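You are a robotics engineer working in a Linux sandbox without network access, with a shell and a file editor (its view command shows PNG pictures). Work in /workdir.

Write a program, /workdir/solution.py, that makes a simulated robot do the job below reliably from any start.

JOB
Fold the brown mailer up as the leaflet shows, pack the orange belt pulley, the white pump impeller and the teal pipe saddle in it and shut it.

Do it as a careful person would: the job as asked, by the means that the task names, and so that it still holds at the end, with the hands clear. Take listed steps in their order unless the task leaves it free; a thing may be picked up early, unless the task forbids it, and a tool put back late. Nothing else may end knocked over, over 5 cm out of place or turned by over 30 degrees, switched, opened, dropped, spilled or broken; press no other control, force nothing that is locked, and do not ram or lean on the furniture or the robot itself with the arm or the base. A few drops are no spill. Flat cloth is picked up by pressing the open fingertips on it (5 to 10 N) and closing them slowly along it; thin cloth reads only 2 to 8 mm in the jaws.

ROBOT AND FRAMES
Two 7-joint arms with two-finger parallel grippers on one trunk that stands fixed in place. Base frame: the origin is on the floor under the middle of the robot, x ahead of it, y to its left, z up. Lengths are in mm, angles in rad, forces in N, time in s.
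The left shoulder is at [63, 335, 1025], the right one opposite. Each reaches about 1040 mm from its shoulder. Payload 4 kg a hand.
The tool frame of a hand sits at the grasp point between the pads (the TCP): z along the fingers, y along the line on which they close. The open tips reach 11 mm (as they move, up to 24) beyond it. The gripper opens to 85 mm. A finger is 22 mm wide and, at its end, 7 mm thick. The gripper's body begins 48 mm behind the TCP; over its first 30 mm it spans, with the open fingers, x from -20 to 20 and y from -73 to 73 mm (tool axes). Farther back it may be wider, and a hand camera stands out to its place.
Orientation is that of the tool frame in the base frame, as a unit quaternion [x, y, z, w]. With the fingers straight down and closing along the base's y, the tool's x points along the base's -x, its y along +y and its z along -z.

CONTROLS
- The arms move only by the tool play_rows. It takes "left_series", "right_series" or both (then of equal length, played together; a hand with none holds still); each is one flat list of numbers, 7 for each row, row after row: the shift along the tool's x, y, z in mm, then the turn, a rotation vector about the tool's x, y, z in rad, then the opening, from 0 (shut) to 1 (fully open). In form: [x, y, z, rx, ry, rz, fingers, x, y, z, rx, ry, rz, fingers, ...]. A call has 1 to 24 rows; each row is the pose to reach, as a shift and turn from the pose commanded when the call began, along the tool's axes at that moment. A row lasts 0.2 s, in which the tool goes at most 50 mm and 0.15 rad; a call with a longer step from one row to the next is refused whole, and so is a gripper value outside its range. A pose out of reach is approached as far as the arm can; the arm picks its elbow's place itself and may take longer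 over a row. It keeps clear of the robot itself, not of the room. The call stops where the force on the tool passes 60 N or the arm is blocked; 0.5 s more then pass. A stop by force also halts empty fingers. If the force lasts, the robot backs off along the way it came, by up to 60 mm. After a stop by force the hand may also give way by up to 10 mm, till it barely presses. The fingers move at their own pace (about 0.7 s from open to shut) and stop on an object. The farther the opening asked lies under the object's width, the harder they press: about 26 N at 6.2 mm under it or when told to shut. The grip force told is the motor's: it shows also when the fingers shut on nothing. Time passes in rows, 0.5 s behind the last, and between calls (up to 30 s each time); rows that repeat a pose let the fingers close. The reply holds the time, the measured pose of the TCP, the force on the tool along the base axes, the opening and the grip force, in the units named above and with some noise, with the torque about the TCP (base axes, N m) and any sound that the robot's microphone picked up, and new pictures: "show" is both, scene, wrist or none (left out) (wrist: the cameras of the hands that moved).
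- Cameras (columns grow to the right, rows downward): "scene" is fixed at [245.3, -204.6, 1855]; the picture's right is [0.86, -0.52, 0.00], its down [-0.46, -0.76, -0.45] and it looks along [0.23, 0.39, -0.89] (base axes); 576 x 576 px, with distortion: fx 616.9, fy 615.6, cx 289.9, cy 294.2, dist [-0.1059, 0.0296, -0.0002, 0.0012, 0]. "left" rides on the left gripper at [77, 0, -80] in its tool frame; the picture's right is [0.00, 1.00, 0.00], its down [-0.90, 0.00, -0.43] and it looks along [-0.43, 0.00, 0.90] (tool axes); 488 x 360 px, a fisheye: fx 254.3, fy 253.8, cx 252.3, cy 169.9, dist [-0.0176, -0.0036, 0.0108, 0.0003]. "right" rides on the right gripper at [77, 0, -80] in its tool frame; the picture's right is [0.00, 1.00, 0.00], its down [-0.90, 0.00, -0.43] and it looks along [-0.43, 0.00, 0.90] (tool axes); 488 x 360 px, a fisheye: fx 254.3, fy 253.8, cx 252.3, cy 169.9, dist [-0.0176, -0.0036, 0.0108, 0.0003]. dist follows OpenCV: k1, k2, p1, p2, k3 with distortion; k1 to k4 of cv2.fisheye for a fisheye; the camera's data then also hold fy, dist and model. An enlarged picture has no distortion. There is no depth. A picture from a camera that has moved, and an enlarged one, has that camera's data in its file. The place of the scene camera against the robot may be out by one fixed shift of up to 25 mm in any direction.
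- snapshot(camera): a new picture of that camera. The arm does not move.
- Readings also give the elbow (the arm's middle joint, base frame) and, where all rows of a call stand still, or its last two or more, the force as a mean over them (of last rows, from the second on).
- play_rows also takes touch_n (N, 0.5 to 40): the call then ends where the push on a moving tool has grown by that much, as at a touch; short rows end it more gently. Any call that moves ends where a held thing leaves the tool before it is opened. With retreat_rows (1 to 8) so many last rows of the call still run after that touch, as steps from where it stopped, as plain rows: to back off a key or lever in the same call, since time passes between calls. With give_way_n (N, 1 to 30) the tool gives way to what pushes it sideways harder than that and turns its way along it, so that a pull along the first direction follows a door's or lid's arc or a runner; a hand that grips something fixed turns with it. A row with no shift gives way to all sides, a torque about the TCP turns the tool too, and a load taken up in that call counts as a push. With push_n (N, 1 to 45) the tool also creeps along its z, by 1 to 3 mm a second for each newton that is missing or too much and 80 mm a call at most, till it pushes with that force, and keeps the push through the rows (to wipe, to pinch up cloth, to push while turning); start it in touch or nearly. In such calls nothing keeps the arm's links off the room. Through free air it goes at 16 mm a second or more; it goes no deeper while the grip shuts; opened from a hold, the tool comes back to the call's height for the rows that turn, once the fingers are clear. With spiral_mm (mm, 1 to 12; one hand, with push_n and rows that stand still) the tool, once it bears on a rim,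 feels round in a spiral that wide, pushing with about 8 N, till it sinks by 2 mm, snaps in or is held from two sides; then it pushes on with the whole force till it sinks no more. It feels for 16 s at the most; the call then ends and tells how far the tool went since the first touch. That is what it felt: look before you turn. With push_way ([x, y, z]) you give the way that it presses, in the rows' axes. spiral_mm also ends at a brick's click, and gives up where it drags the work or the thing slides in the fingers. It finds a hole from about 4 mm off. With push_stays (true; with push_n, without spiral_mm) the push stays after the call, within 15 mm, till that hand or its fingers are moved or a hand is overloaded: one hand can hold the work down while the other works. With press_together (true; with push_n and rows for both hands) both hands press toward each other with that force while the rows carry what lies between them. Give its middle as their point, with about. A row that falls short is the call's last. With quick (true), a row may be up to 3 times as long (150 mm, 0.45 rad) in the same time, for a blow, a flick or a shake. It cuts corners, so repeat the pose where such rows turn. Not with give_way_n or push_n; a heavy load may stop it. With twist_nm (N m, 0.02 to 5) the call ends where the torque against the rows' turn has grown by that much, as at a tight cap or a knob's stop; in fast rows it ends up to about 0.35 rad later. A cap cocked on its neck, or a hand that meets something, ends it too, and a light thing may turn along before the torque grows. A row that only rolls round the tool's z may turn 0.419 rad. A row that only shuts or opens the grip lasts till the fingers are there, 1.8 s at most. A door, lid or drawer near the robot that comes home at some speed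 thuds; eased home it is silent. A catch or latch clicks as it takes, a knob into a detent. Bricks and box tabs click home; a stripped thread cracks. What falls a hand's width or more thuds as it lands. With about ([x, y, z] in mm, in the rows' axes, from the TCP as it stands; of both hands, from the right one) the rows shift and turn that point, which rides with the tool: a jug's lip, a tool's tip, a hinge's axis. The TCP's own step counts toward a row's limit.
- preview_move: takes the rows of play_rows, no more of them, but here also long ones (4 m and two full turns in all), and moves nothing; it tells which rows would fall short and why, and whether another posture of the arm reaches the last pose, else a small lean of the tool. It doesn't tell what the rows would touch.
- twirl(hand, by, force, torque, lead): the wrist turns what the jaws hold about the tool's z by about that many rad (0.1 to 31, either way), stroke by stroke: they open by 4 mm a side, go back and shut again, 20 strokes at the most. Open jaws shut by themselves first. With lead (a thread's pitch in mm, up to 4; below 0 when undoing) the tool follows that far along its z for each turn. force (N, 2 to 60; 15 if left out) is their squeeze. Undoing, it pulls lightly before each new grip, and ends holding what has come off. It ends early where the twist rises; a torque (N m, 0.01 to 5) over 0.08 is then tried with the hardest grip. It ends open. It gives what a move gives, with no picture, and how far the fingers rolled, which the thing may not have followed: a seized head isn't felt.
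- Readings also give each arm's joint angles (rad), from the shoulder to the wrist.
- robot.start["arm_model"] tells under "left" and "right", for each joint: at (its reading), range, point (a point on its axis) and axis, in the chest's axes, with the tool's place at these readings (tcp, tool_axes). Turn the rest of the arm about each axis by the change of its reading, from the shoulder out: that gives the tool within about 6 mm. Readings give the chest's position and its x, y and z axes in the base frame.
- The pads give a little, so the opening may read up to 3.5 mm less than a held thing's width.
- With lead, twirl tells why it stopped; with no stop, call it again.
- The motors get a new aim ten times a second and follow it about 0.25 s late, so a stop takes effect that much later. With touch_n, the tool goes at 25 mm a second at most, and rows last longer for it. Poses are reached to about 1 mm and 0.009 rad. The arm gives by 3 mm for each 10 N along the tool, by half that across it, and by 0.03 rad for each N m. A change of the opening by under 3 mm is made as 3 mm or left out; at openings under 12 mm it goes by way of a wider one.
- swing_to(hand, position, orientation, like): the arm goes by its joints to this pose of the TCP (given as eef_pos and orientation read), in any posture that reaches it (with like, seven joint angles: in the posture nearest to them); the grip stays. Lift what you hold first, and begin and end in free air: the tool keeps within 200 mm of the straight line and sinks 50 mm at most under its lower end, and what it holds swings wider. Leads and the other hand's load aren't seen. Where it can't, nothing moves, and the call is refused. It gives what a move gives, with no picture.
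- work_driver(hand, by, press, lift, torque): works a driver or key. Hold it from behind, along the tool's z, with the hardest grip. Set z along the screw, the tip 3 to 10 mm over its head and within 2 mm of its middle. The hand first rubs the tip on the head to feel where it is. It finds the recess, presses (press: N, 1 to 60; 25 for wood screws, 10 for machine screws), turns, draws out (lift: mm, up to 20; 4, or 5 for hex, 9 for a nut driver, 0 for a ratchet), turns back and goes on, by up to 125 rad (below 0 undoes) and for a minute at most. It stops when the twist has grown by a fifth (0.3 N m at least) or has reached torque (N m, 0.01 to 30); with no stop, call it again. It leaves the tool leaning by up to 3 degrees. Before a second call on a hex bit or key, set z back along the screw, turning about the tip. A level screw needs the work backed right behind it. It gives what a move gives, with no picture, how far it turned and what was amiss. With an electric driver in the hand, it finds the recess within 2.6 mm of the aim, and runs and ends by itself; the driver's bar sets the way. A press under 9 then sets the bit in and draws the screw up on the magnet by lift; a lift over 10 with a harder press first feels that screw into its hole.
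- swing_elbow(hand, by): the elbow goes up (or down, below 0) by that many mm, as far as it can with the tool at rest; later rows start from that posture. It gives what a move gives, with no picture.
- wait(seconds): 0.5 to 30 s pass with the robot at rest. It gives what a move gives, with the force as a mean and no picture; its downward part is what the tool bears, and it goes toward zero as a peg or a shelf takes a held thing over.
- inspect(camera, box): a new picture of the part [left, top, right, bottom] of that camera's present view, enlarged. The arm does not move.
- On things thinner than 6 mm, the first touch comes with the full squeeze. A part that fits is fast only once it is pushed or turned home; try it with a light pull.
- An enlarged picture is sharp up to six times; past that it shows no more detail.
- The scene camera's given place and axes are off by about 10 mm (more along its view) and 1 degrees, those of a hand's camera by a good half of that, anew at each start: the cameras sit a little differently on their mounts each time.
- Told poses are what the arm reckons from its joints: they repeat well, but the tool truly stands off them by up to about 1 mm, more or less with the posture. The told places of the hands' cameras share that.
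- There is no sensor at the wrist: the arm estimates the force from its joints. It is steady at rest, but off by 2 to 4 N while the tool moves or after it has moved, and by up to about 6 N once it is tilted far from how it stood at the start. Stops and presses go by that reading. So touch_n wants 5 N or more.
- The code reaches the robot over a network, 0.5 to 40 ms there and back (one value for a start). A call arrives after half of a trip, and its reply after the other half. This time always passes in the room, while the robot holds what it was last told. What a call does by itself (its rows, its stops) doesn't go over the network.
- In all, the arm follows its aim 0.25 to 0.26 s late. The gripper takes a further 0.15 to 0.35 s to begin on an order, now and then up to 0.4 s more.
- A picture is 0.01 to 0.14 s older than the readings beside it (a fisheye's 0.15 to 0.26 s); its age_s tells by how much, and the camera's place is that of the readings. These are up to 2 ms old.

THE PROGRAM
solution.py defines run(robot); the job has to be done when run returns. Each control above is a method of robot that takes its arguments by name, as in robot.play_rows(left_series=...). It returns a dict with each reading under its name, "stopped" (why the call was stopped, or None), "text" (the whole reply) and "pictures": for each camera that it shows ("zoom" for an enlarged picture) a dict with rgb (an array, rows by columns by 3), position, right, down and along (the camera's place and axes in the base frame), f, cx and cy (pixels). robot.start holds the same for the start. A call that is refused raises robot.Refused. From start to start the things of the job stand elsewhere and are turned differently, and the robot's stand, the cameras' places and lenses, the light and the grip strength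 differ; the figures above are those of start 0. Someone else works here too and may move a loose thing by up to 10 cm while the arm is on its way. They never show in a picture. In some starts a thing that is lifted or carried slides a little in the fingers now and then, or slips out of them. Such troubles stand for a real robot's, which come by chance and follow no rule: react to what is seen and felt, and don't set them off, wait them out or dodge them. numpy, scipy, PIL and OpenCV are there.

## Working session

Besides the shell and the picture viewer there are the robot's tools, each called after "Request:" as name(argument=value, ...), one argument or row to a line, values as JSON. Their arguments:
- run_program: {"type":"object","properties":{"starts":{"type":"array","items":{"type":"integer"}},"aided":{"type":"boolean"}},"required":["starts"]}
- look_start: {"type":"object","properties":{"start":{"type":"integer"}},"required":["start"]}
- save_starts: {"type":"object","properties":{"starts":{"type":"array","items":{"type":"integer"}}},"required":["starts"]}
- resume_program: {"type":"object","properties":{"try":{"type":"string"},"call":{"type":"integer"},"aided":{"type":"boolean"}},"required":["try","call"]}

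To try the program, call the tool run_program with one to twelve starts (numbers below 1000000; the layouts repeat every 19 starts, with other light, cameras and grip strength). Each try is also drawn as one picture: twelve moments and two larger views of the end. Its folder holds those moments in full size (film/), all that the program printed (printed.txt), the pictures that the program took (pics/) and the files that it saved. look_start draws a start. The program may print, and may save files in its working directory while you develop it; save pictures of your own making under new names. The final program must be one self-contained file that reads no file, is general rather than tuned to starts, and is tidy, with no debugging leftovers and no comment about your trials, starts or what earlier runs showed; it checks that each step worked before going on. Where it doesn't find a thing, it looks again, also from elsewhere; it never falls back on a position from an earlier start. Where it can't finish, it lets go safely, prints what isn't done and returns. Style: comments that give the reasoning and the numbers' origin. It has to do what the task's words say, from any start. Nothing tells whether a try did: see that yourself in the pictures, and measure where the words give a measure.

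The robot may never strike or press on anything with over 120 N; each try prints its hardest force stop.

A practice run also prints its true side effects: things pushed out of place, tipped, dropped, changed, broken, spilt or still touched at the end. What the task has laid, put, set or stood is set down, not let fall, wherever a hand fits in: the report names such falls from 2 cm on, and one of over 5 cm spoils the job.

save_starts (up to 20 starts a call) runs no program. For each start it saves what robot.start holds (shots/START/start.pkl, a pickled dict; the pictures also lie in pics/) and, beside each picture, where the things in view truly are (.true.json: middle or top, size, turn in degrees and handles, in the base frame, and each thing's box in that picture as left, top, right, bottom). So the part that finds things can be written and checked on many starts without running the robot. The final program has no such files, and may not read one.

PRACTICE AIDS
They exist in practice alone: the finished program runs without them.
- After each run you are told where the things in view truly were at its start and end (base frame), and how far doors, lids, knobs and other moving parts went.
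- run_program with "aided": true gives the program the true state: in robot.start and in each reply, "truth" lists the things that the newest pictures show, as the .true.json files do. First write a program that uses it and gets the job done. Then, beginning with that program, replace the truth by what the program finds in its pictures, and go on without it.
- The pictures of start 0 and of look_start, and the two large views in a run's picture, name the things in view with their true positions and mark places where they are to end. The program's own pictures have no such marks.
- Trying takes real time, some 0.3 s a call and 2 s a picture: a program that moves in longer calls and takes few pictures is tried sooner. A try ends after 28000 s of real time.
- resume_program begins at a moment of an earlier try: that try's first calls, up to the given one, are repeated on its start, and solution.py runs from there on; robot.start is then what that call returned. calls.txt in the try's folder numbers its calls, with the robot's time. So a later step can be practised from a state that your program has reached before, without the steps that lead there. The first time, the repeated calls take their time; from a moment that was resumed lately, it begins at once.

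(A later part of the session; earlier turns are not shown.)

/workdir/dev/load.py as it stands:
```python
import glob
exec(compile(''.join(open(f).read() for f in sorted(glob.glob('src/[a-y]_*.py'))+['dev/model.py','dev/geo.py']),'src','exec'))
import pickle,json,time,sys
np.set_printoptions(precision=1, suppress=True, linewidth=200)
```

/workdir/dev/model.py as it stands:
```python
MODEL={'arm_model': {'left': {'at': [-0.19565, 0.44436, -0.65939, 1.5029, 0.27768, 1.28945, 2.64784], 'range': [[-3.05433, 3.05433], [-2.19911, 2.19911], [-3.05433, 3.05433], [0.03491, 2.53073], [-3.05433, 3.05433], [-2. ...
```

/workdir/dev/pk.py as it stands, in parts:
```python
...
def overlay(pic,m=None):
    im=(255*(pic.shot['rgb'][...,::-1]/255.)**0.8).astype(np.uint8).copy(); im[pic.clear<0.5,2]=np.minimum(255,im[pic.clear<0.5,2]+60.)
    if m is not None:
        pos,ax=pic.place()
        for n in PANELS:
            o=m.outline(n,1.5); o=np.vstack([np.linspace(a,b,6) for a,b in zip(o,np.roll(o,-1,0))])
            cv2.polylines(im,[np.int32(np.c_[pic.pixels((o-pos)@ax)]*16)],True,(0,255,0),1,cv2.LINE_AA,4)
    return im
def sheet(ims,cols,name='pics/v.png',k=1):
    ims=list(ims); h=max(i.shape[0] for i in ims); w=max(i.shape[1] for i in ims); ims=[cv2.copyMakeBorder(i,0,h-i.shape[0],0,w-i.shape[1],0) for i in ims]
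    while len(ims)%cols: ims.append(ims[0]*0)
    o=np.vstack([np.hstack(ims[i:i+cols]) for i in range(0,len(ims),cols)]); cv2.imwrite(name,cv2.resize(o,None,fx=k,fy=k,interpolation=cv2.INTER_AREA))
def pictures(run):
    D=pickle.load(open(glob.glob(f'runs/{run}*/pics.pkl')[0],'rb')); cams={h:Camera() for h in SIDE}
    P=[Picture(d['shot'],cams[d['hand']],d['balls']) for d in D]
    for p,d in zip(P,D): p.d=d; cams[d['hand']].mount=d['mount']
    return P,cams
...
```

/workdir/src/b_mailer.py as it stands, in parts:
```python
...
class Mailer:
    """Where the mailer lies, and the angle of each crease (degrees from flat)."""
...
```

Request:
run_program(
  starts=[59,60,62,63,68,70],
  aided=true,
)

```text
start 59: the program ran to its end; ended at 292 s after 123 calls; force stops 0; side effects: parcel front is still touched; picture: runs/076_start59/film.png
truly, at the start (base frame, mm): brown mailer middle [477.0, 189.0, 741.0], turned -72.0 degrees; orange belt pulley middle [555.0, -273.0, 752.0], turned -44.0 degrees; brown mailer inside top [481.0, 190.0, 743.0], turned -72.0 degrees; white pump impeller middle [604.0, -223.0, 752.0], turned -44.0 degrees; teal pipe saddle middle [652.0, -173.0, 752.0], turned -44.0 degrees; brown mailer back wall middle [559.0, 216.0, 741.0], turned to -0.0 degrees (shut 90.0, open 0.0); brown mailer left back ear middle [523.0, 317.0, 741.0], turned to 0.0 degrees (shut 90.0, open 0.0); brown mailer front wall middle [396.0, 162.0, 741.0], turned to 0.0 degrees (shut 90.0, open 0.0); brown mailer left outer wall middle [439.0, 305.0, 741.0], turned to -0.0 degrees (shut 90.0, open 0.0); brown mailer right back ear middle [591.0, 113.0, 741.0], turned to 0.0 degrees (shut 90.0, open 0.0); brown mailer right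 outer wall middle [516.0, 72.0, 741.0], turned to -0.0 degrees (shut 90.0, open 0.0); brown mailer lid middle [638.0, 242.0, 741.0], turned to -0.0 degrees (shut 90.0, open 0.0); brown mailer left front ear middle [364.0, 264.0, 741.0], turned to -0.0 degrees (shut 90.0, open 0.0); brown mailer left wall top middle [427.0, 340.0, 741.0], turned to -0.0 degrees (shut 90.0, open 0.0); brown mailer right front ear middle [431.0, 60.0, 741.0], turned to -0.0 degrees (shut 90.0, open 0.0); brown mailer left lid wing middle [605.0, 339.0, 741.0], turned to 0.0 degrees (shut 90.0, open 0.0)
truly, at the end (base frame, mm): brown mailer middle [445.0, 158.0, 741.0], turned -90.0 degrees; orange belt pulley middle [555.0, -273.0, 752.0], turned -44.0 degrees; brown mailer inside top [449.0, 158.0, 743.0], turned -90.0 degrees; white pump impeller middle [604.0, -223.0, 752.0], turned -44.0 degrees; teal pipe saddle middle [652.0, -173.0, 752.0], turned -44.0 degrees; brown mailer front wall middle [393.0, 159.0, 775.0], turned to 90.5 degrees (shut 90.0, open 0.0); brown mailer right front ear middle [393.0, 51.0, 774.0], turned to 0.0 degrees (shut 90.0, open 0.0); brown mailer right outer wall middle [444.0, 36.0, 742.0], turned to 0.0 degrees (shut 90.0, open 0.0); brown mailer back wall middle [502.0, 158.0, 775.0], turned to 79.6 degrees (shut 90.0, open 0.0); brown mailer left front ear middle [416.0, 248.0, 774.0], turned to 79.5 degrees (shut 90.0, open 0.0); brown mailer right back ear middle [511.0, 53.0, 772.0], turned to -24.0 degrees (shut 90.0, open 0.0); brown mailer lid middle [527.0, 158.0, 855.0], turned to -12.2 degrees (shut 90.0, open 0.0); brown mailer right wall top middle [444.0, -1.0, 742.0], turned to 0.0 degrees (shut 90.0, open 0.0); brown mailer left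 back ear middle [480.0, 243.0, 778.0], turned to 90.7 degrees (shut 90.0, open 0.0); brown mailer right lid wing middle [527.0, 56.0, 854.0], turned to 0.5 degrees (shut 90.0, open 0.0); brown mailer right inner wall middle [444.0, -38.0, 742.0], turned to -0.0 degrees (shut 90.0, open 0.0)
truly, parts that move: brown mailer back wall turns from 90 (shut) to 0 (open) degrees: -0 at the start, -2.8 to 154.3 on the way, 79.6 at the end; brown mailer left back ear turns from 90 (shut) to 0 (open) degrees: 0 at the start, -50.5 to 157.6 on the way, 90.7 at the end; brown mailer front wall turns from 90 (shut) to 0 (open) degrees: 0 at the start, -16.2 to 92 on the way, 90.5 at the end; brown mailer left outer wall turns from 90 (shut) to 0 (open) degrees: -0 at the start, -0 to 0.2 on the way, 0.1 at the end; brown mailer right back ear turns from 90 (shut) to 0 (open) degrees: 0 at the start, -50.5 to 0.6 on the way, -24 at the end; brown mailer right outer wall turns from 90 (shut) to 0 (open) degrees: -0 at the start, -0.4 to 1 on the way, 0 at the end; brown mailer lid turns from 90 (shut) to 0 (open) degrees: -0 at the start, -31.1 to 2.7 on the way, -12.2 at the end; brown mailer left front ear turns from 90 (shut) to 0 (open) degrees: -0 at the start, -0 to 159.2 on the way, 79.5 at the end

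start 60: the program ran to its end; ended at 969 s after 411 calls; force stops 0; side effects: none; picture: runs/076_start60/film.png
truly, at the start (base frame, mm): brown mailer middle [453.0, 190.0, 741.0], turned -115.0 degrees; orange belt pulley middle [531.0, -239.0, 752.0], turned 4.0 degrees; brown mailer inside top [457.0, 188.0, 743.0], turned -115.0 degrees; white pump impeller middle [526.0, -169.0, 752.0], turned 4.0 degrees; teal pipe saddle middle [522.0, -100.0, 752.0], turned 4.0 degrees; grey order tray middle [526.0, -169.0, 744.0], turned 4.0 degrees; brown mailer left outer wall middle [505.0, 301.0, 741.0], turned to -0.0 degrees (shut 90.0, open 0.0); brown mailer back wall middle [531.0, 154.0, 741.0], turned to -0.0 degrees (shut 90.0, open 0.0); brown mailer left back ear middle [575.0, 252.0, 741.0], turned to 0.0 degrees (shut 90.0, open 0.0); brown mailer left wall top middle [521.0, 335.0, 741.0], turned to -0.0 degrees (shut 90.0, open 0.0); brown mailer front wall middle [376.0, 226.0, 741.0], turned to 0.0 degrees (shut 90.0, open 0.0); brown mailer left front ear middle [423.0, 323.0, 741.0], turned to -0.0 degrees (shut 90.0, open 0.0); brown mailer left inner wall middle [537.0, 368.0, 741.0], turned to -0.0 degrees (shut 90.0, open 0.0); brown mailer lid middle [606.0, 118.0, 741.0], turned to -0.0 degrees (shut 90.0, open 0.0); brown mailer left lid wing middle [649.0, 211.0, 741.0], turned to 0.0 degrees (shut 90.0, open 0.0); brown mailer right back ear middle [483.0, 57.0, 741.0], turned to 0.0 degrees (shut 90.0, open 0.0)
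truly, at the end (base frame, mm): brown mailer middle [481.0, 120.0, 742.0], turned -91.0 degrees; orange belt pulley middle [495.0, 79.0, 751.0], turned 28.0 degrees; brown mailer inside top [485.0, 120.0, 743.0], turned -91.0 degrees; white pump impeller middle [503.0, 162.0, 751.0], turned 34.0 degrees; teal pipe saddle middle [518.0, -93.0, 752.0], turned 3.0 degrees; brown mailer lid middle [545.0, 119.0, 858.0], turned to -12.3 degrees (shut 90.0, open 0.0); brown mailer tuck flap middle [564.0, 119.0, 936.0], turned to -1.0 degrees (shut 90.0, open 0.0); brown mailer left lid wing middle [546.0, 221.0, 858.0], turned to 1.1 degrees (shut 90.0, open 0.0); brown mailer left wall top middle [482.0, 205.0, 809.0], turned to 94.9 degrees (shut 90.0, open 0.0); brown mailer right wall top middle [480.0, 35.0, 809.0], turned to 92.9 degrees (shut 90.0, open 0.0); brown mailer right lid wing middle [544.0, 17.0, 858.0], turned to 0.7 degrees (shut 90.0, open 0.0); brown mailer back wall middle [533.0, 120.0, 776.0], turned to 89.1 degrees (shut 90.0, open 0.0); brown mailer front wall middle [429.0, 121.0, 775.0], turned to 89.4 degrees (shut 90.0, open 0.0); brown mailer left inner wall middle [482.0, 201.0, 776.0], turned to 84.5 degrees (shut 90.0, open 0.0); brown mailer right inner wall middle [480.0, 39.0, 776.0], turned to 86.4 degrees (shut 90.0, open 0.0); brown mailer left outer wall middle [482.0, 209.0, 776.0], turned to 89.6 degrees (shut 90.0, open 0.0)
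truly, parts that move: brown mailer left outer wall turns from 90 (shut) to 0 (open) degrees: -0 at the start, -0 to 90 on the way, 89.6 at the end; brown mailer back wall turns from 90 (shut) to 0 (open) degrees: -0 at the start, -1.9 to 154.7 on the way, 89.1 at the end; brown mailer left back ear turns from 90 (shut) to 0 (open) degrees: 0 at the start, -52.1 to 159 on the way, 89.4 at the end; brown mailer left wall top turns from 90 (shut) to 0 (open) degrees: -0 at the start, -0 to 98.5 on the way, 94.9 at the end; brown mailer front wall turns from 90 (shut) to 0 (open) degrees: 0 at the start, -16.1 to 92.1 on the way, 89.4 at the end; brown mailer left front ear turns from 90 (shut) to 0 (open) degrees: -0 at the start, -0 to 158.6 on the way, 89.4 at the end; brown mailer left inner wall turns from 90 (shut) to 0 (open) degrees: -0 at the start, -0 to 110.4 on the way, 84.5 at the end; brown mailer lid turns from 90 (shut) to 0 (open) degrees: -0 at the start, -31.7 to 3.5 on the way, -12.3 at the end
teal pipe saddle: right hand out of reach, approached as far as the arm can: row 24 (row 24: joint 7 at its end (1 is at the shoulder); short by 21.0 mm and 0.0 rad)
teal pipe saddle: right hand out of reach, approached as far as the arm can: row 24 (row 24: joint 6, 7 at its end (1 is at the shoulder); short by 20.0 mm and 0.017 rad)
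teal pipe saddle: right hand out of reach, approached as far as the arm can: row 24 (row 24: joint 6, 7 at its end (1 is at the shoulder); short by 19.0 mm and 0.017 rad)
teal pipe saddle: right hand out of reach, approached as far as the arm can: row 24 (row 24: joint 7 at its end (1 is at the shoulder); short by 21.0 mm and 0.0 rad)
teal pipe saddle: right hand out of reach, approached as far as the arm can: row 24 (row 24: joint 6, 7 at its end (1 is at the shoulder); short by 20.0 mm and 0.0 rad)
teal pipe saddle: right hand out of reach, approached as far as the arm can: row 24 (row 24: joint 7 at its end (1 is at the shoulder); short by 19.0 mm and 0.017 rad)

start 62: the program ran to its end; ended at 278 s after 116 calls; force stops 0; side effects: parcel front is still touched; picture: runs/076_start62/film.png
truly, at the start (base frame, mm): brown mailer middle [444.0, 212.0, 741.0], turned -93.0 degrees; orange belt pulley middle [442.0, -139.0, 752.0], turned -95.0 degrees; brown mailer inside top [448.0, 212.0, 743.0], turned -93.0 degrees; white pump impeller middle [512.0, -146.0, 752.0], turned -95.0 degrees; teal pipe saddle middle [581.0, -152.0, 752.0], turned -95.0 degrees; brown mailer back wall middle [529.0, 208.0, 741.0], turned to -0.0 degrees (shut 90.0, open 0.0); grey order tray middle [512.0, -146.0, 744.0], turned -95.0 degrees; brown mailer left back ear middle [533.0, 315.0, 741.0], turned to 0.0 degrees (shut 90.0, open 0.0); brown mailer left outer wall middle [449.0, 334.0, 741.0], turned to -0.0 degrees (shut 90.0, open 0.0); brown mailer lid middle [613.0, 204.0, 741.0], turned to -0.0 degrees (shut 90.0, open 0.0); brown mailer front wall middle [359.0, 216.0, 741.0], turned to 0.0 degrees (shut 90.0, open 0.0); brown mailer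 right back ear middle [523.0, 100.0, 741.0], turned to 0.0 degrees (shut 90.0, open 0.0); brown mailer right inner wall middle [435.0, 16.0, 741.0], turned to -0.0 degrees (shut 90.0, open 0.0); brown mailer left wall top middle [451.0, 371.0, 741.0], turned to -0.0 degrees (shut 90.0, open 0.0); brown mailer left lid wing middle [617.0, 306.0, 741.0], turned to 0.0 degrees (shut 90.0, open 0.0); brown mailer left front ear middle [365.0, 323.0, 741.0], turned to -0.0 degrees (shut 90.0, open 0.0)
truly, at the end (base frame, mm): brown mailer middle [447.0, 218.0, 742.0], turned -91.0 degrees; orange belt pulley middle [442.0, -139.0, 752.0], turned -95.0 degrees; brown mailer inside top [451.0, 218.0, 743.0], turned -91.0 degrees; white pump impeller middle [512.0, -146.0, 752.0], turned -95.0 degrees; teal pipe saddle middle [581.0, -152.0, 752.0], turned -95.0 degrees; brown mailer front wall middle [395.0, 218.0, 775.0], turned to 90.4 degrees (shut 90.0, open 0.0); brown mailer right front ear middle [394.0, 111.0, 774.0], turned to 0.0 degrees (shut 90.0, open 0.0); brown mailer right outer wall middle [445.0, 95.0, 741.0], turned to 0.0 degrees (shut 90.0, open 0.0); brown mailer back wall middle [504.0, 217.0, 775.0], turned to 80.6 degrees (shut 90.0, open 0.0); brown mailer left front ear middle [419.0, 307.0, 774.0], turned to 80.7 degrees (shut 90.0, open 0.0); brown mailer right back ear middle [512.0, 112.0, 772.0], turned to -24.1 degrees (shut 90.0, open 0.0); brown mailer lid middle [527.0, 217.0, 855.0], turned to -11.9 degrees (shut 90.0, open 0.0); brown mailer right wall top middle [445.0, 58.0, 741.0], turned to 0.0 degrees (shut 90.0, open 0.0); brown mailer left back ear middle [482.0, 303.0, 777.0], turned to 89.1 degrees (shut 90.0, open 0.0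); brown mailer right lid wing middle [526.0, 115.0, 855.0], turned to 0.6 degrees (shut 90.0, open 0.0); brown mailer right inner wall middle [445.0, 22.0, 742.0], turned to -0.0 degrees (shut 90.0, open 0.0)
truly, parts that move: brown mailer back wall turns from 90 (shut) to 0 (open) degrees: -0 at the start, -2.5 to 154.3 on the way, 80.6 at the end; brown mailer left back ear turns from 90 (shut) to 0 (open) degrees: 0 at the start, -50.7 to 154.7 on the way, 89.1 at the end; brown mailer left outer wall turns from 90 (shut) to 0 (open) degrees: -0 at the start, -0 to 0.3 on the way, 0 at the end; brown mailer lid turns from 90 (shut) to 0 (open) degrees: -0 at the start, -30.7 to 4.5 on the way, -11.9 at the end; brown mailer front wall turns from 90 (shut) to 0 (open) degrees: 0 at the start, -15 to 91.4 on the way, 90.4 at the end; brown mailer right back ear turns from 90 (shut) to 0 (open) degrees: 0 at the start, -50.7 to 0.8 on the way, -24.1 at the end; brown mailer right inner wall turns from 90 (shut) to 0 (open) degrees: -0 at the start, -0 to -0 on the way, -0 at the end; brown mailer left wall top turns from 90 (shut) to 0 (open) degrees: -0 at the start, -0 to -0 on the way, 0 at the end

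start 63: the program ran to its end; ended at 278 s after 117 calls; force stops 0; side effects: parcel front is still touched; picture: runs/076_start63/film.png
truly, at the start (base frame, mm): brown mailer middle [447.0, 66.0, 741.0], turned -102.0 degrees; orange belt pulley middle [626.0, -198.0, 752.0], turned 135.0 degrees; brown mailer inside top [451.0, 65.0, 743.0], turned -102.0 degrees; white pump impeller middle [576.0, -248.0, 752.0], turned 135.0 degrees; teal pipe saddle middle [527.0, -296.0, 752.0], turned 135.0 degrees; brown mailer left back ear middle [551.0, 154.0, 741.0], turned to 0.0 degrees (shut 90.0, open 0.0); brown mailer left outer wall middle [471.0, 185.0, 741.0], turned to -0.0 degrees (shut 90.0, open 0.0); brown mailer left wall top middle [479.0, 222.0, 741.0], turned to -0.0 degrees (shut 90.0, open 0.0); brown mailer left inner wall middle [486.0, 258.0, 741.0], turned to -0.0 degrees (shut 90.0, open 0.0); brown mailer back wall middle [531.0, 48.0, 741.0], turned to -0.0 degrees (shut 90.0, open 0.0); brown mailer left lid wing middle [633.0, 131.0, 741.0], turned to 0.0 degrees (shut 90.0, open 0.0); brown mailer left front ear middle [386.0, 188.0, 741.0], turned to -0.0 degrees (shut 90.0, open 0.0); brown mailer lid middle [613.0, 31.0, 741.0], turned to -0.0 degrees (shut 90.0, open 0.0); grey order tray middle [576.0, -248.0, 744.0], turned 135.0 degrees; brown mailer front wall middle [363.0, 83.0, 741.0], turned to 0.0 degrees (shut 90.0, open 0.0); brown mailer right back ear middle [507.0, -57.0, 741.0], turned to 0.0 degrees (shut 90.0, open 0.0)
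truly, at the end (base frame, mm): brown mailer middle [445.0, 159.0, 741.0], turned -91.0 degrees; orange belt pulley middle [626.0, -198.0, 752.0], turned 135.0 degrees; brown mailer inside top [449.0, 158.0, 743.0], turned -91.0 degrees; teal pipe saddle middle [527.0, -296.0, 752.0], turned 135.0 degrees; brown mailer front wall middle [394.0, 160.0, 775.0], turned to 90.6 degrees (shut 90.0, open 0.0); brown mailer right front ear middle [391.0, 52.0, 774.0], turned to 0.0 degrees (shut 90.0, open 0.0); brown mailer right outer wall middle [442.0, 36.0, 742.0], turned to 0.0 degrees (shut 90.0, open 0.0); brown mailer back wall middle [502.0, 157.0, 775.0], turned to 80.3 degrees (shut 90.0, open 0.0); brown mailer left front ear middle [418.0, 244.0, 774.0], turned to 88.9 degrees (shut 90.0, open 0.0); brown mailer right back ear middle [508.0, 51.0, 772.0], turned to -20.9 degrees (shut 90.0, open 0.0); brown mailer right wall top middle [442.0, -1.0, 742.0], turned to -0.0 degrees (shut 90.0, open 0.0); brown mailer lid middle [525.0, 157.0, 855.0], turned to -10.7 degrees (shut 90.0, open 0.0); brown mailer right lid wing middle [523.0, 55.0, 855.0], turned to 0.4 degrees (shut 90.0, open 0.0); brown mailer left back ear middle [481.0, 242.0, 777.0], turned to 91.7 degrees (shut 90.0, open 0.0); brown mailer right inner wall middle [441.0, -38.0, 742.0], turned to -0.0 degrees (shut 90.0, open 0.0); brown mailer left outer wall middle [447.0, 281.0, 741.0], turned to 0.0 degrees (shut 90.0, open 0.0)
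truly, parts that move: brown mailer left back ear turns from 90 (shut) to 0 (open) degrees: 0 at the start, -45.3 to 158.6 on the way, 91.7 at the end; brown mailer left outer wall turns from 90 (shut) to 0 (open) degrees: -0 at the start, -0 to 0.5 on the way, 0 at the end; brown mailer left wall top turns from 90 (shut) to 0 (open) degrees: -0 at the start, -0 to -0 on the way, -0 at the end; brown mailer left inner wall turns from 90 (shut) to 0 (open) degrees: -0 at the start, -0 to -0 on the way, 0 at the end; brown mailer back wall turns from 90 (shut) to 0 (open) degrees: -0 at the start, -0.2 to 152.9 on the way, 80.3 at the end; brown mailer left lid wing turns from 90 (shut) to 0 (open) degrees: 0 at the start, 0 to 1.4 on the way, 1.3 at the end; brown mailer left front ear turns from 90 (shut) to 0 (open) degrees: -0 at the start, -0 to 155.6 on the way, 88.9 at the end; brown mailer lid turns from 90 (shut) to 0 (open) degrees: -0 at the start, -28.4 to 4.5 on the way, -10.7 at the end

start 68: the program ran to its end; ended at 294 s after 129 calls; force stops 0; side effects: parcel front is still touched; picture: runs/076_start68/film.png
truly, at the start (base frame, mm): brown mailer middle [450.0, 6.0, 741.0], turned -118.0 degrees; orange belt pulley middle [615.0, -310.0, 752.0], turned 89.0 degrees; brown mailer inside top [453.0, 4.0, 743.0], turned -118.0 degrees; white pump impeller middle [545.0, -309.0, 752.0], turned 89.0 degrees; teal pipe saddle middle [475.0, -307.0, 752.0], turned 89.0 degrees; grey order tray middle [545.0, -309.0, 744.0], turned 89.0 degrees; brown mailer left back ear middle [574.0, 62.0, 741.0], turned to 0.0 degrees (shut 90.0, open 0.0); brown mailer left outer wall middle [507.0, 114.0, 741.0], turned to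 -0.0 degrees (shut 90.0, open 0.0); brown mailer left wall top middle [524.0, 147.0, 741.0], turned to -0.0 degrees (shut 90.0, open 0.0); brown mailer back wall middle [525.0, -34.0, 741.0], turned to -0.0 degrees (shut 90.0, open 0.0); brown mailer left lid wing middle [647.0, 17.0, 741.0], turned to 0.0 degrees (shut 90.0, open 0.0); brown mailer left inner wall middle [541.0, 180.0, 741.0], turned to -0.0 degrees (shut 90.0, open 0.0); brown mailer left front ear middle [426.0, 141.0, 741.0], turned to -0.0 degrees (shut 90.0, open 0.0); brown mailer lid middle [599.0, -73.0, 741.0], turned to -0.0 degrees (shut 90.0, open 0.0); brown mailer front wall middle [374.0, 46.0, 741.0], turned to 0.0 degrees (shut 90.0, open 0.0); brown mailer right back ear middle [474.0, -128.0, 741.0], turned to 0.0 degrees (shut 90.0, open 0.0)
truly, at the end (base frame, mm): brown mailer middle [446.0, 158.0, 741.0], turned -90.0 degrees; orange belt pulley middle [615.0, -310.0, 752.0], turned 89.0 degrees; brown mailer inside top [450.0, 158.0, 743.0], turned -90.0 degrees; white pump impeller middle [545.0, -309.0, 752.0], turned 89.0 degrees; teal pipe saddle middle [475.0, -307.0, 752.0], turned 89.0 degrees; brown mailer front wall middle [395.0, 158.0, 775.0], turned to 90.4 degrees (shut 90.0, open 0.0); brown mailer right front ear middle [395.0, 51.0, 774.0], turned to 0.0 degrees (shut 90.0, open 0.0); brown mailer right outer wall middle [446.0, 35.0, 742.0], turned to 0.0 degrees (shut 90.0, open 0.0); brown mailer back wall middle [506.0, 157.0, 775.0], turned to 77.1 degrees (shut 90.0, open 0.0); brown mailer left front ear middle [418.0, 246.0, 774.0], turned to 83.4 degrees (shut 90.0, open 0.0); brown mailer right back ear middle [514.0, 52.0, 771.0], turned to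 -25.9 degrees (shut 90.0, open 0.0); brown mailer right wall top middle [445.0, -2.0, 742.0], turned to 0.0 degrees (shut 90.0, open 0.0); brown mailer lid middle [535.0, 157.0, 853.0], turned to -12.7 degrees (shut 90.0, open 0.0); brown mailer left back ear middle [484.0, 242.0, 778.0], turned to 91.1 degrees (shut 90.0, open 0.0); brown mailer right lid wing middle [534.0, 55.0, 852.0], turned to 0.5 degrees (shut 90.0, open 0.0); brown mailer left outer wall middle [447.0, 280.0, 742.0], turned to 0.0 degrees (shut 90.0, open 0.0)
truly, parts that move: brown mailer left back ear turns from 90 (shut) to 0 (open) degrees: 0 at the start, -53.3 to 158.6 on the way, 91.1 at the end; brown mailer left outer wall turns from 90 (shut) to 0 (open) degrees: -0 at the start, -0 to 0.5 on the way, 0 at the end; brown mailer left wall top turns from 90 (shut) to 0 (open) degrees: -0 at the start, -0 to -0 on the way, 0 at the end; brown mailer back wall turns from 90 (shut) to 0 (open) degrees: -0 at the start, -0 to 155 on the way, 77.1 at the end; brown mailer left lid wing turns from 90 (shut) to 0 (open) degrees: 0 at the start, 0 to 1.5 on the way, 1.3 at the end; brown mailer left inner wall turns from 90 (shut) to 0 (open) degrees: -0 at the start, -0 to -0 on the way, -0 at the end; brown mailer left front ear turns from 90 (shut) to 0 (open) degrees: -0 at the start, -0 to 154.3 on the way, 83.4 at the end; brown mailer lid turns from 90 (shut) to 0 (open) degrees: -0 at the start, -32.2 to 5.1 on the way, -12.7 at the end

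start 70: the program ran to its end; ended at 356 s after 148 calls; force stops 0; side effects: parcel front is still touched; picture: runs/076_start70/film.png
truly, at the start (base frame, mm): brown mailer middle [502.0, 78.0, 741.0], turned -108.0 degrees; orange belt pulley middle [444.0, -357.0, 752.0], turned -32.0 degrees; brown mailer inside top [506.0, 76.0, 743.0], turned -108.0 degrees; white pump impeller middle [481.0, -298.0, 752.0], turned -32.0 degrees; teal pipe saddle middle [518.0, -239.0, 752.0], turned -32.0 degrees; brown mailer front wall middle [421.0, 103.0, 741.0], turned to 0.0 degrees (shut 90.0, open 0.0); brown mailer right front ear middle [389.0, 0.0, 741.0], turned to -0.0 degrees (shut 90.0, open 0.0); brown mailer right outer wall middle [465.0, -39.0, 741.0], turned to -0.0 degrees (shut 90.0, open 0.0); brown mailer right wall top middle [454.0, -75.0, 741.0], turned to -0.0 degrees (shut 90.0, open 0.0); brown mailer back wall middle [583.0, 52.0, 741.0], turned to -0.0 degrees (shut 90.0, open 0.0); brown mailer right back ear middle [550.0, -50.0, 741.0], turned to 0.0 degrees (shut 90.0, open 0.0); grey order tray middle [481.0, -298.0, 744.0], turned -32.0 degrees; brown mailer right inner wall middle [443.0, -110.0, 741.0], turned to -0.0 degrees (shut 90.0, open 0.0); brown mailer left front ear middle [454.0, 206.0, 741.0], turned to -0.0 degrees (shut 90.0, open 0.0); brown mailer left outer wall middle [539.0, 194.0, 741.0], turned to -0.0 degrees (shut 90.0, open 0.0); brown mailer left back ear middle [614.0, 155.0, 741.0], turned to 0.0 degrees (shut 90.0, open 0.0)
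truly, at the end (base frame, mm): brown mailer middle [456.0, 162.0, 742.0], turned -88.0 degrees; orange belt pulley middle [444.0, -357.0, 752.0], turned -32.0 degrees; brown mailer inside top [460.0, 162.0, 743.0], turned -88.0 degrees; white pump impeller middle [481.0, -298.0, 752.0], turned -32.0 degrees; teal pipe saddle middle [518.0, -239.0, 752.0], turned -32.0 degrees; brown mailer left front ear middle [424.0, 248.0, 775.0], turned to 84.5 degrees (shut 90.0, open 0.0); brown mailer front wall middle [404.0, 160.0, 776.0], turned to 89.1 degrees (shut 90.0, open 0.0); brown mailer left back ear middle [490.0, 248.0, 778.0], turned to 90.5 degrees (shut 90.0, open 0.0); brown mailer left outer wall middle [452.0, 284.0, 742.0], turned to 0.1 degrees (shut 90.0, open 0.0); brown mailer back wall middle [516.0, 164.0, 775.0], turned to 77.0 degrees (shut 90.0, open 0.0); brown mailer left wall top middle [451.0, 321.0, 742.0], turned to -0.0 degrees (shut 90.0, open 0.0); brown mailer right front ear middle [430.0, 76.0, 775.0], turned to 89.8 degrees (shut 90.0, open 0.0); brown mailer left lid wing middle [540.0, 266.0, 853.0], turned to 1.2 degrees (shut 90.0, open 0.0); brown mailer lid middle [544.0, 165.0, 853.0], turned to -11.2 degrees (shut 90.0, open 0.0); brown mailer left inner wall middle [450.0, 358.0, 742.0], turned to -0.0 degrees (shut 90.0, open 0.0); brown mailer right back ear middle [496.0, 78.0, 778.0], turned to 89.8 degrees (shut 90.0, open 0.0)
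truly, parts that move: brown mailer front wall turns from 90 (shut) to 0 (open) degrees: 0 at the start, -16.8 to 92.8 on the way, 89.1 at the end; brown mailer right front ear turns from 90 (shut) to 0 (open) degrees: -0 at the start, -0 to 156.1 on the way, 89.8 at the end; brown mailer right outer wall turns from 90 (shut) to 0 (open) degrees: -0 at the start, -0.3 to 0.5 on the way, 0.1 at the end; brown mailer right wall top turns from 90 (shut) to 0 (open) degrees: -0 at the start, -0.1 to -0 on the way, -0.1 at the end; brown mailer back wall turns from 90 (shut) to 0 (open) degrees: -0 at the start, -2.9 to 153.4 on the way, 77 at the end; brown mailer right back ear turns from 90 (shut) to 0 (open) degrees: 0 at the start, -47.2 to 155.2 on the way, 89.8 at the end; brown mailer right inner wall turns from 90 (shut) to 0 (open) degrees: -0 at the start, -0 to -0 on the way, -0 at the end; brown mailer left front ear turns from 90 (shut) to 0 (open) degrees: -0 at the start, -0 to 154.5 on the way, 84.5 at the end
```

```bash
cd /workdir && for s in 59 63 70 60; do echo $s; grep -E "kept|FAILED|Trouble|Error" runs/076_start$s/log.txt | sed -E 's/\| \[.*//' | cut -c1-220; done; tail -4 runs/076_start59/looks.txt; tail -3 runs/076_start70/looks.txt; cat > dev/t24.py <<'E'
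exec(open('dev/pk.py').read())
ims=[]
for r,k in (('076_start59',-1),('076_start70',-1)):
    P,c=pictures(r); p=P[k]; ims.append(overlay(p,Mailer(*p.d['box'])))
sheet(ims,2)
E
python3 dev/t24.py
```

```text
59
#123 FAILED | front=90 back=80 lid=-12 tuck~-2 rbe=-24 lfe=80 lbe=91 
Trouble('the mailer does not look as it should') drive:1700 fold_ears:1140 until_folded:777 look:812
63
#117 FAILED | front=91 back=80 lid=-11 tuck~-2 rbe=-21 lfe=89 lbe=92 
Trouble('the mailer does not look as it should') drive:1700 fold_ears:1140 until_folded:777 look:812
70
#117 kept err [1.0, 10.2, -0.6] 1.9 {'back': 5, 'lid': -3, 'right back ear': 4, 'left front ear': 6} | front=90 back=81 lid=-11 tuck~-2 rbe=-22 lfe=84 lbe=91 
#148 FAILED | front=89 back=77 lid=-11 tuck~-2 rfe=90 rbe=90 lfe=84 lbe=90 
Trouble('the mailer does not look as it should') drive:1700 fold_ears:1140 until_folded:777 look:812
60
#114 kept err [-0.7, 3.8, -0.3] 1.1 {'back': 3, 'right back ear': 6} | front=90 back=75 lid=-12 tuck~-2 rbe=-24 lfe=92 lbe=92 
#142 kept err [0.6, 6.0, -0.3] -1.4 {'back': 4} | front=90 back=73 lid=-12 tuck~-2 rfe=90 rbe~91 lfe=92 lbe=92 
#411 FAILED | front=89 back=89 lid=-12 rfe~89 rbe~89 ro~90 rt=93 ri=86 lfe~89 lbe~89 lo=90 lt=95 li=84 
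Trouble('the teal pipe saddle was lost again and again') drive:1700 pack:1424
#120 ['fold_ears', 'until_folded'] False 0 ['0.32/0.82/98'] err [-1.8, 22.4, -0.0] 5.4 
#120 ['fold_ears', 'until_folded'] True 0 ['0.35/0.83/99'] err [-1.4, 23.3, -0.0] 5.5 
#123 ['fold_ears', 'until_folded'] False 90 ['0.43/0.83/98'] err [-1.1, 19.9, -0.0] 5.1 
#123 ['fold_ears', 'until_folded'] True 90 ['0.49/0.84/98'] err [-0.6, 20.9, -0.0] 5.1 
#145 ['fold_ears', 'until_folded'] True 0 ['0.40/0.85/99'] err [3.0, 21.7, -0.6] -5.8 
#148 ['fold_ears', 'until_folded'] False 90 ['0.52/0.86/98'] err [2.0, 17.5, -0.6] -4.8 
#148 ['fold_ears', 'until_folded'] True 90 ['0.52/0.86/98'] err [2.1, 17.3, -0.6] -4.8 
```

View /workdir/pics/v.png

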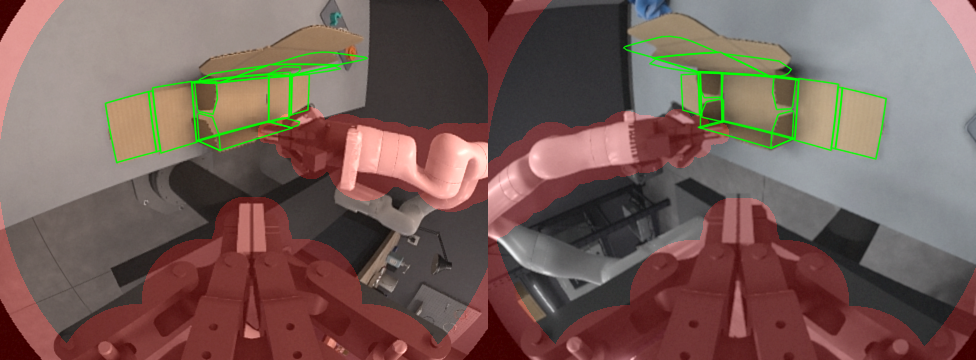

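```bash
cd /workdir && sed -E 's/ d\[[-0-9,]*\]//g; s/\| front.*\| R/| R/' runs/076_start60/log.txt | grep -A14 "== pack white" | cut -c1-200; python3 - <<'E'
exec(open('dev/load.py').read())
print(MODEL['arm_model']['right']['range'])
E
```

```text
#255 == pack white pump impeller 21s err [-0.8, 0.4, -0.3] 0.6 {'lid': 3} | R[-2,7,150] f[0,-1,0] g85 L[-501,-39,290] f[-1,0,-2] g0 | hh1000000000 q9.00 el1000000000 sw31,-23
   #260 margin -0.30 ['drive', 'pack', 'aim_at']
#265 near [-2.6  0.5 -0.3] 270 | R[183,39,100] f[0,0,0] g85 L[-501,-39,290] f[-1,0,0] g0 | hh362 q0.40r6 el1311 sw9,-23
#268 gripped | R[224,43,11] f[0,0,1] g52 L[-501,-39,290] f[-1,0,0] g0 | hh621 q0.56l6 el1311 sw7,-23
   #270 right hand out of reach, approached as far as the arm can: row 24 (row 24: joint 7 at its end (1 is at the shoulder); short by 21.0 mm and 0.0 rad)
#270 RETRY right hand out of reach, approached as far as the arm can: row 24 (row 24: joint 7 at its end (1 is at the shoulder); short by 21.0 mm and 0.0 rad) | R[76,4,142] f[-1,0,2] g52 L[-501,-39,29
   #271 right hand out of reach, approached as far as the arm can: row 3 (row 3: joint 6, 7 at its end (1 is at the shoulder); short by 24.0 mm and 0.0 rad)
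#281 in box None true [218.3  43.8  12. ] | R[-1,6,150] f[1,1,0] g85 L[-501,-39,290] f[-1,0,-1] g0 | hh384 q-0.01r6 el1099 sw36,-23
   #286 margin -0.33 ['drive', 'pack', 'aim_at']
#291 near [-1.5  0.3 -0.3] 269 | R[184,40,100] f[1,-1,1] g85 L[-501,-39,290] f[0,0,-1] g0 | hh362 q0.38r6 el1306 sw24,-23
#294 gripped | R[224,42,11] f[-1,0,1] g52 L[-501,-39,290] f[0,-1,-2] g0 | hh618 q0.56l6 el1291 sw23,-23
   #296 right hand out of reach, approached as far as the arm can: row 24 (row 24: joint 6, 7 at its end (1 is at the shoulder); short by 20.0 mm and 0.017 rad)
#296 RETRY right hand out of reach, approached as far as the arm can: row 24 (row 24: joint 6, 7 at its end (1 is at the shoulder); short by 20.0 mm and 0.017 rad) | R[74,4,141] f[1,0,2] g52 L[-501,-3
   #297 right hand out of reach, approached as far as the arm can: row 3 (row 3: joint 6, 7 at its end (1 is at the shoulder); short by 24.0 mm and 0.0 rad)
#307 in box None true [216.3  42.8  12. ] | R[-1,5,151] f[0,0,1] g85 L[-501,-39,290] f[1,1,-1] g0 | hh384 q-0.01r6 el1099 sw36,-23
[[-3.05433, 3.05433], [-2.19911, 2.19911], [-3.05433, 3.05433], [0.03491, 2.53073], [-3.05433, 3.05433], [-2.04204, 2.04204], [-3.05433, 3.05433]]
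```

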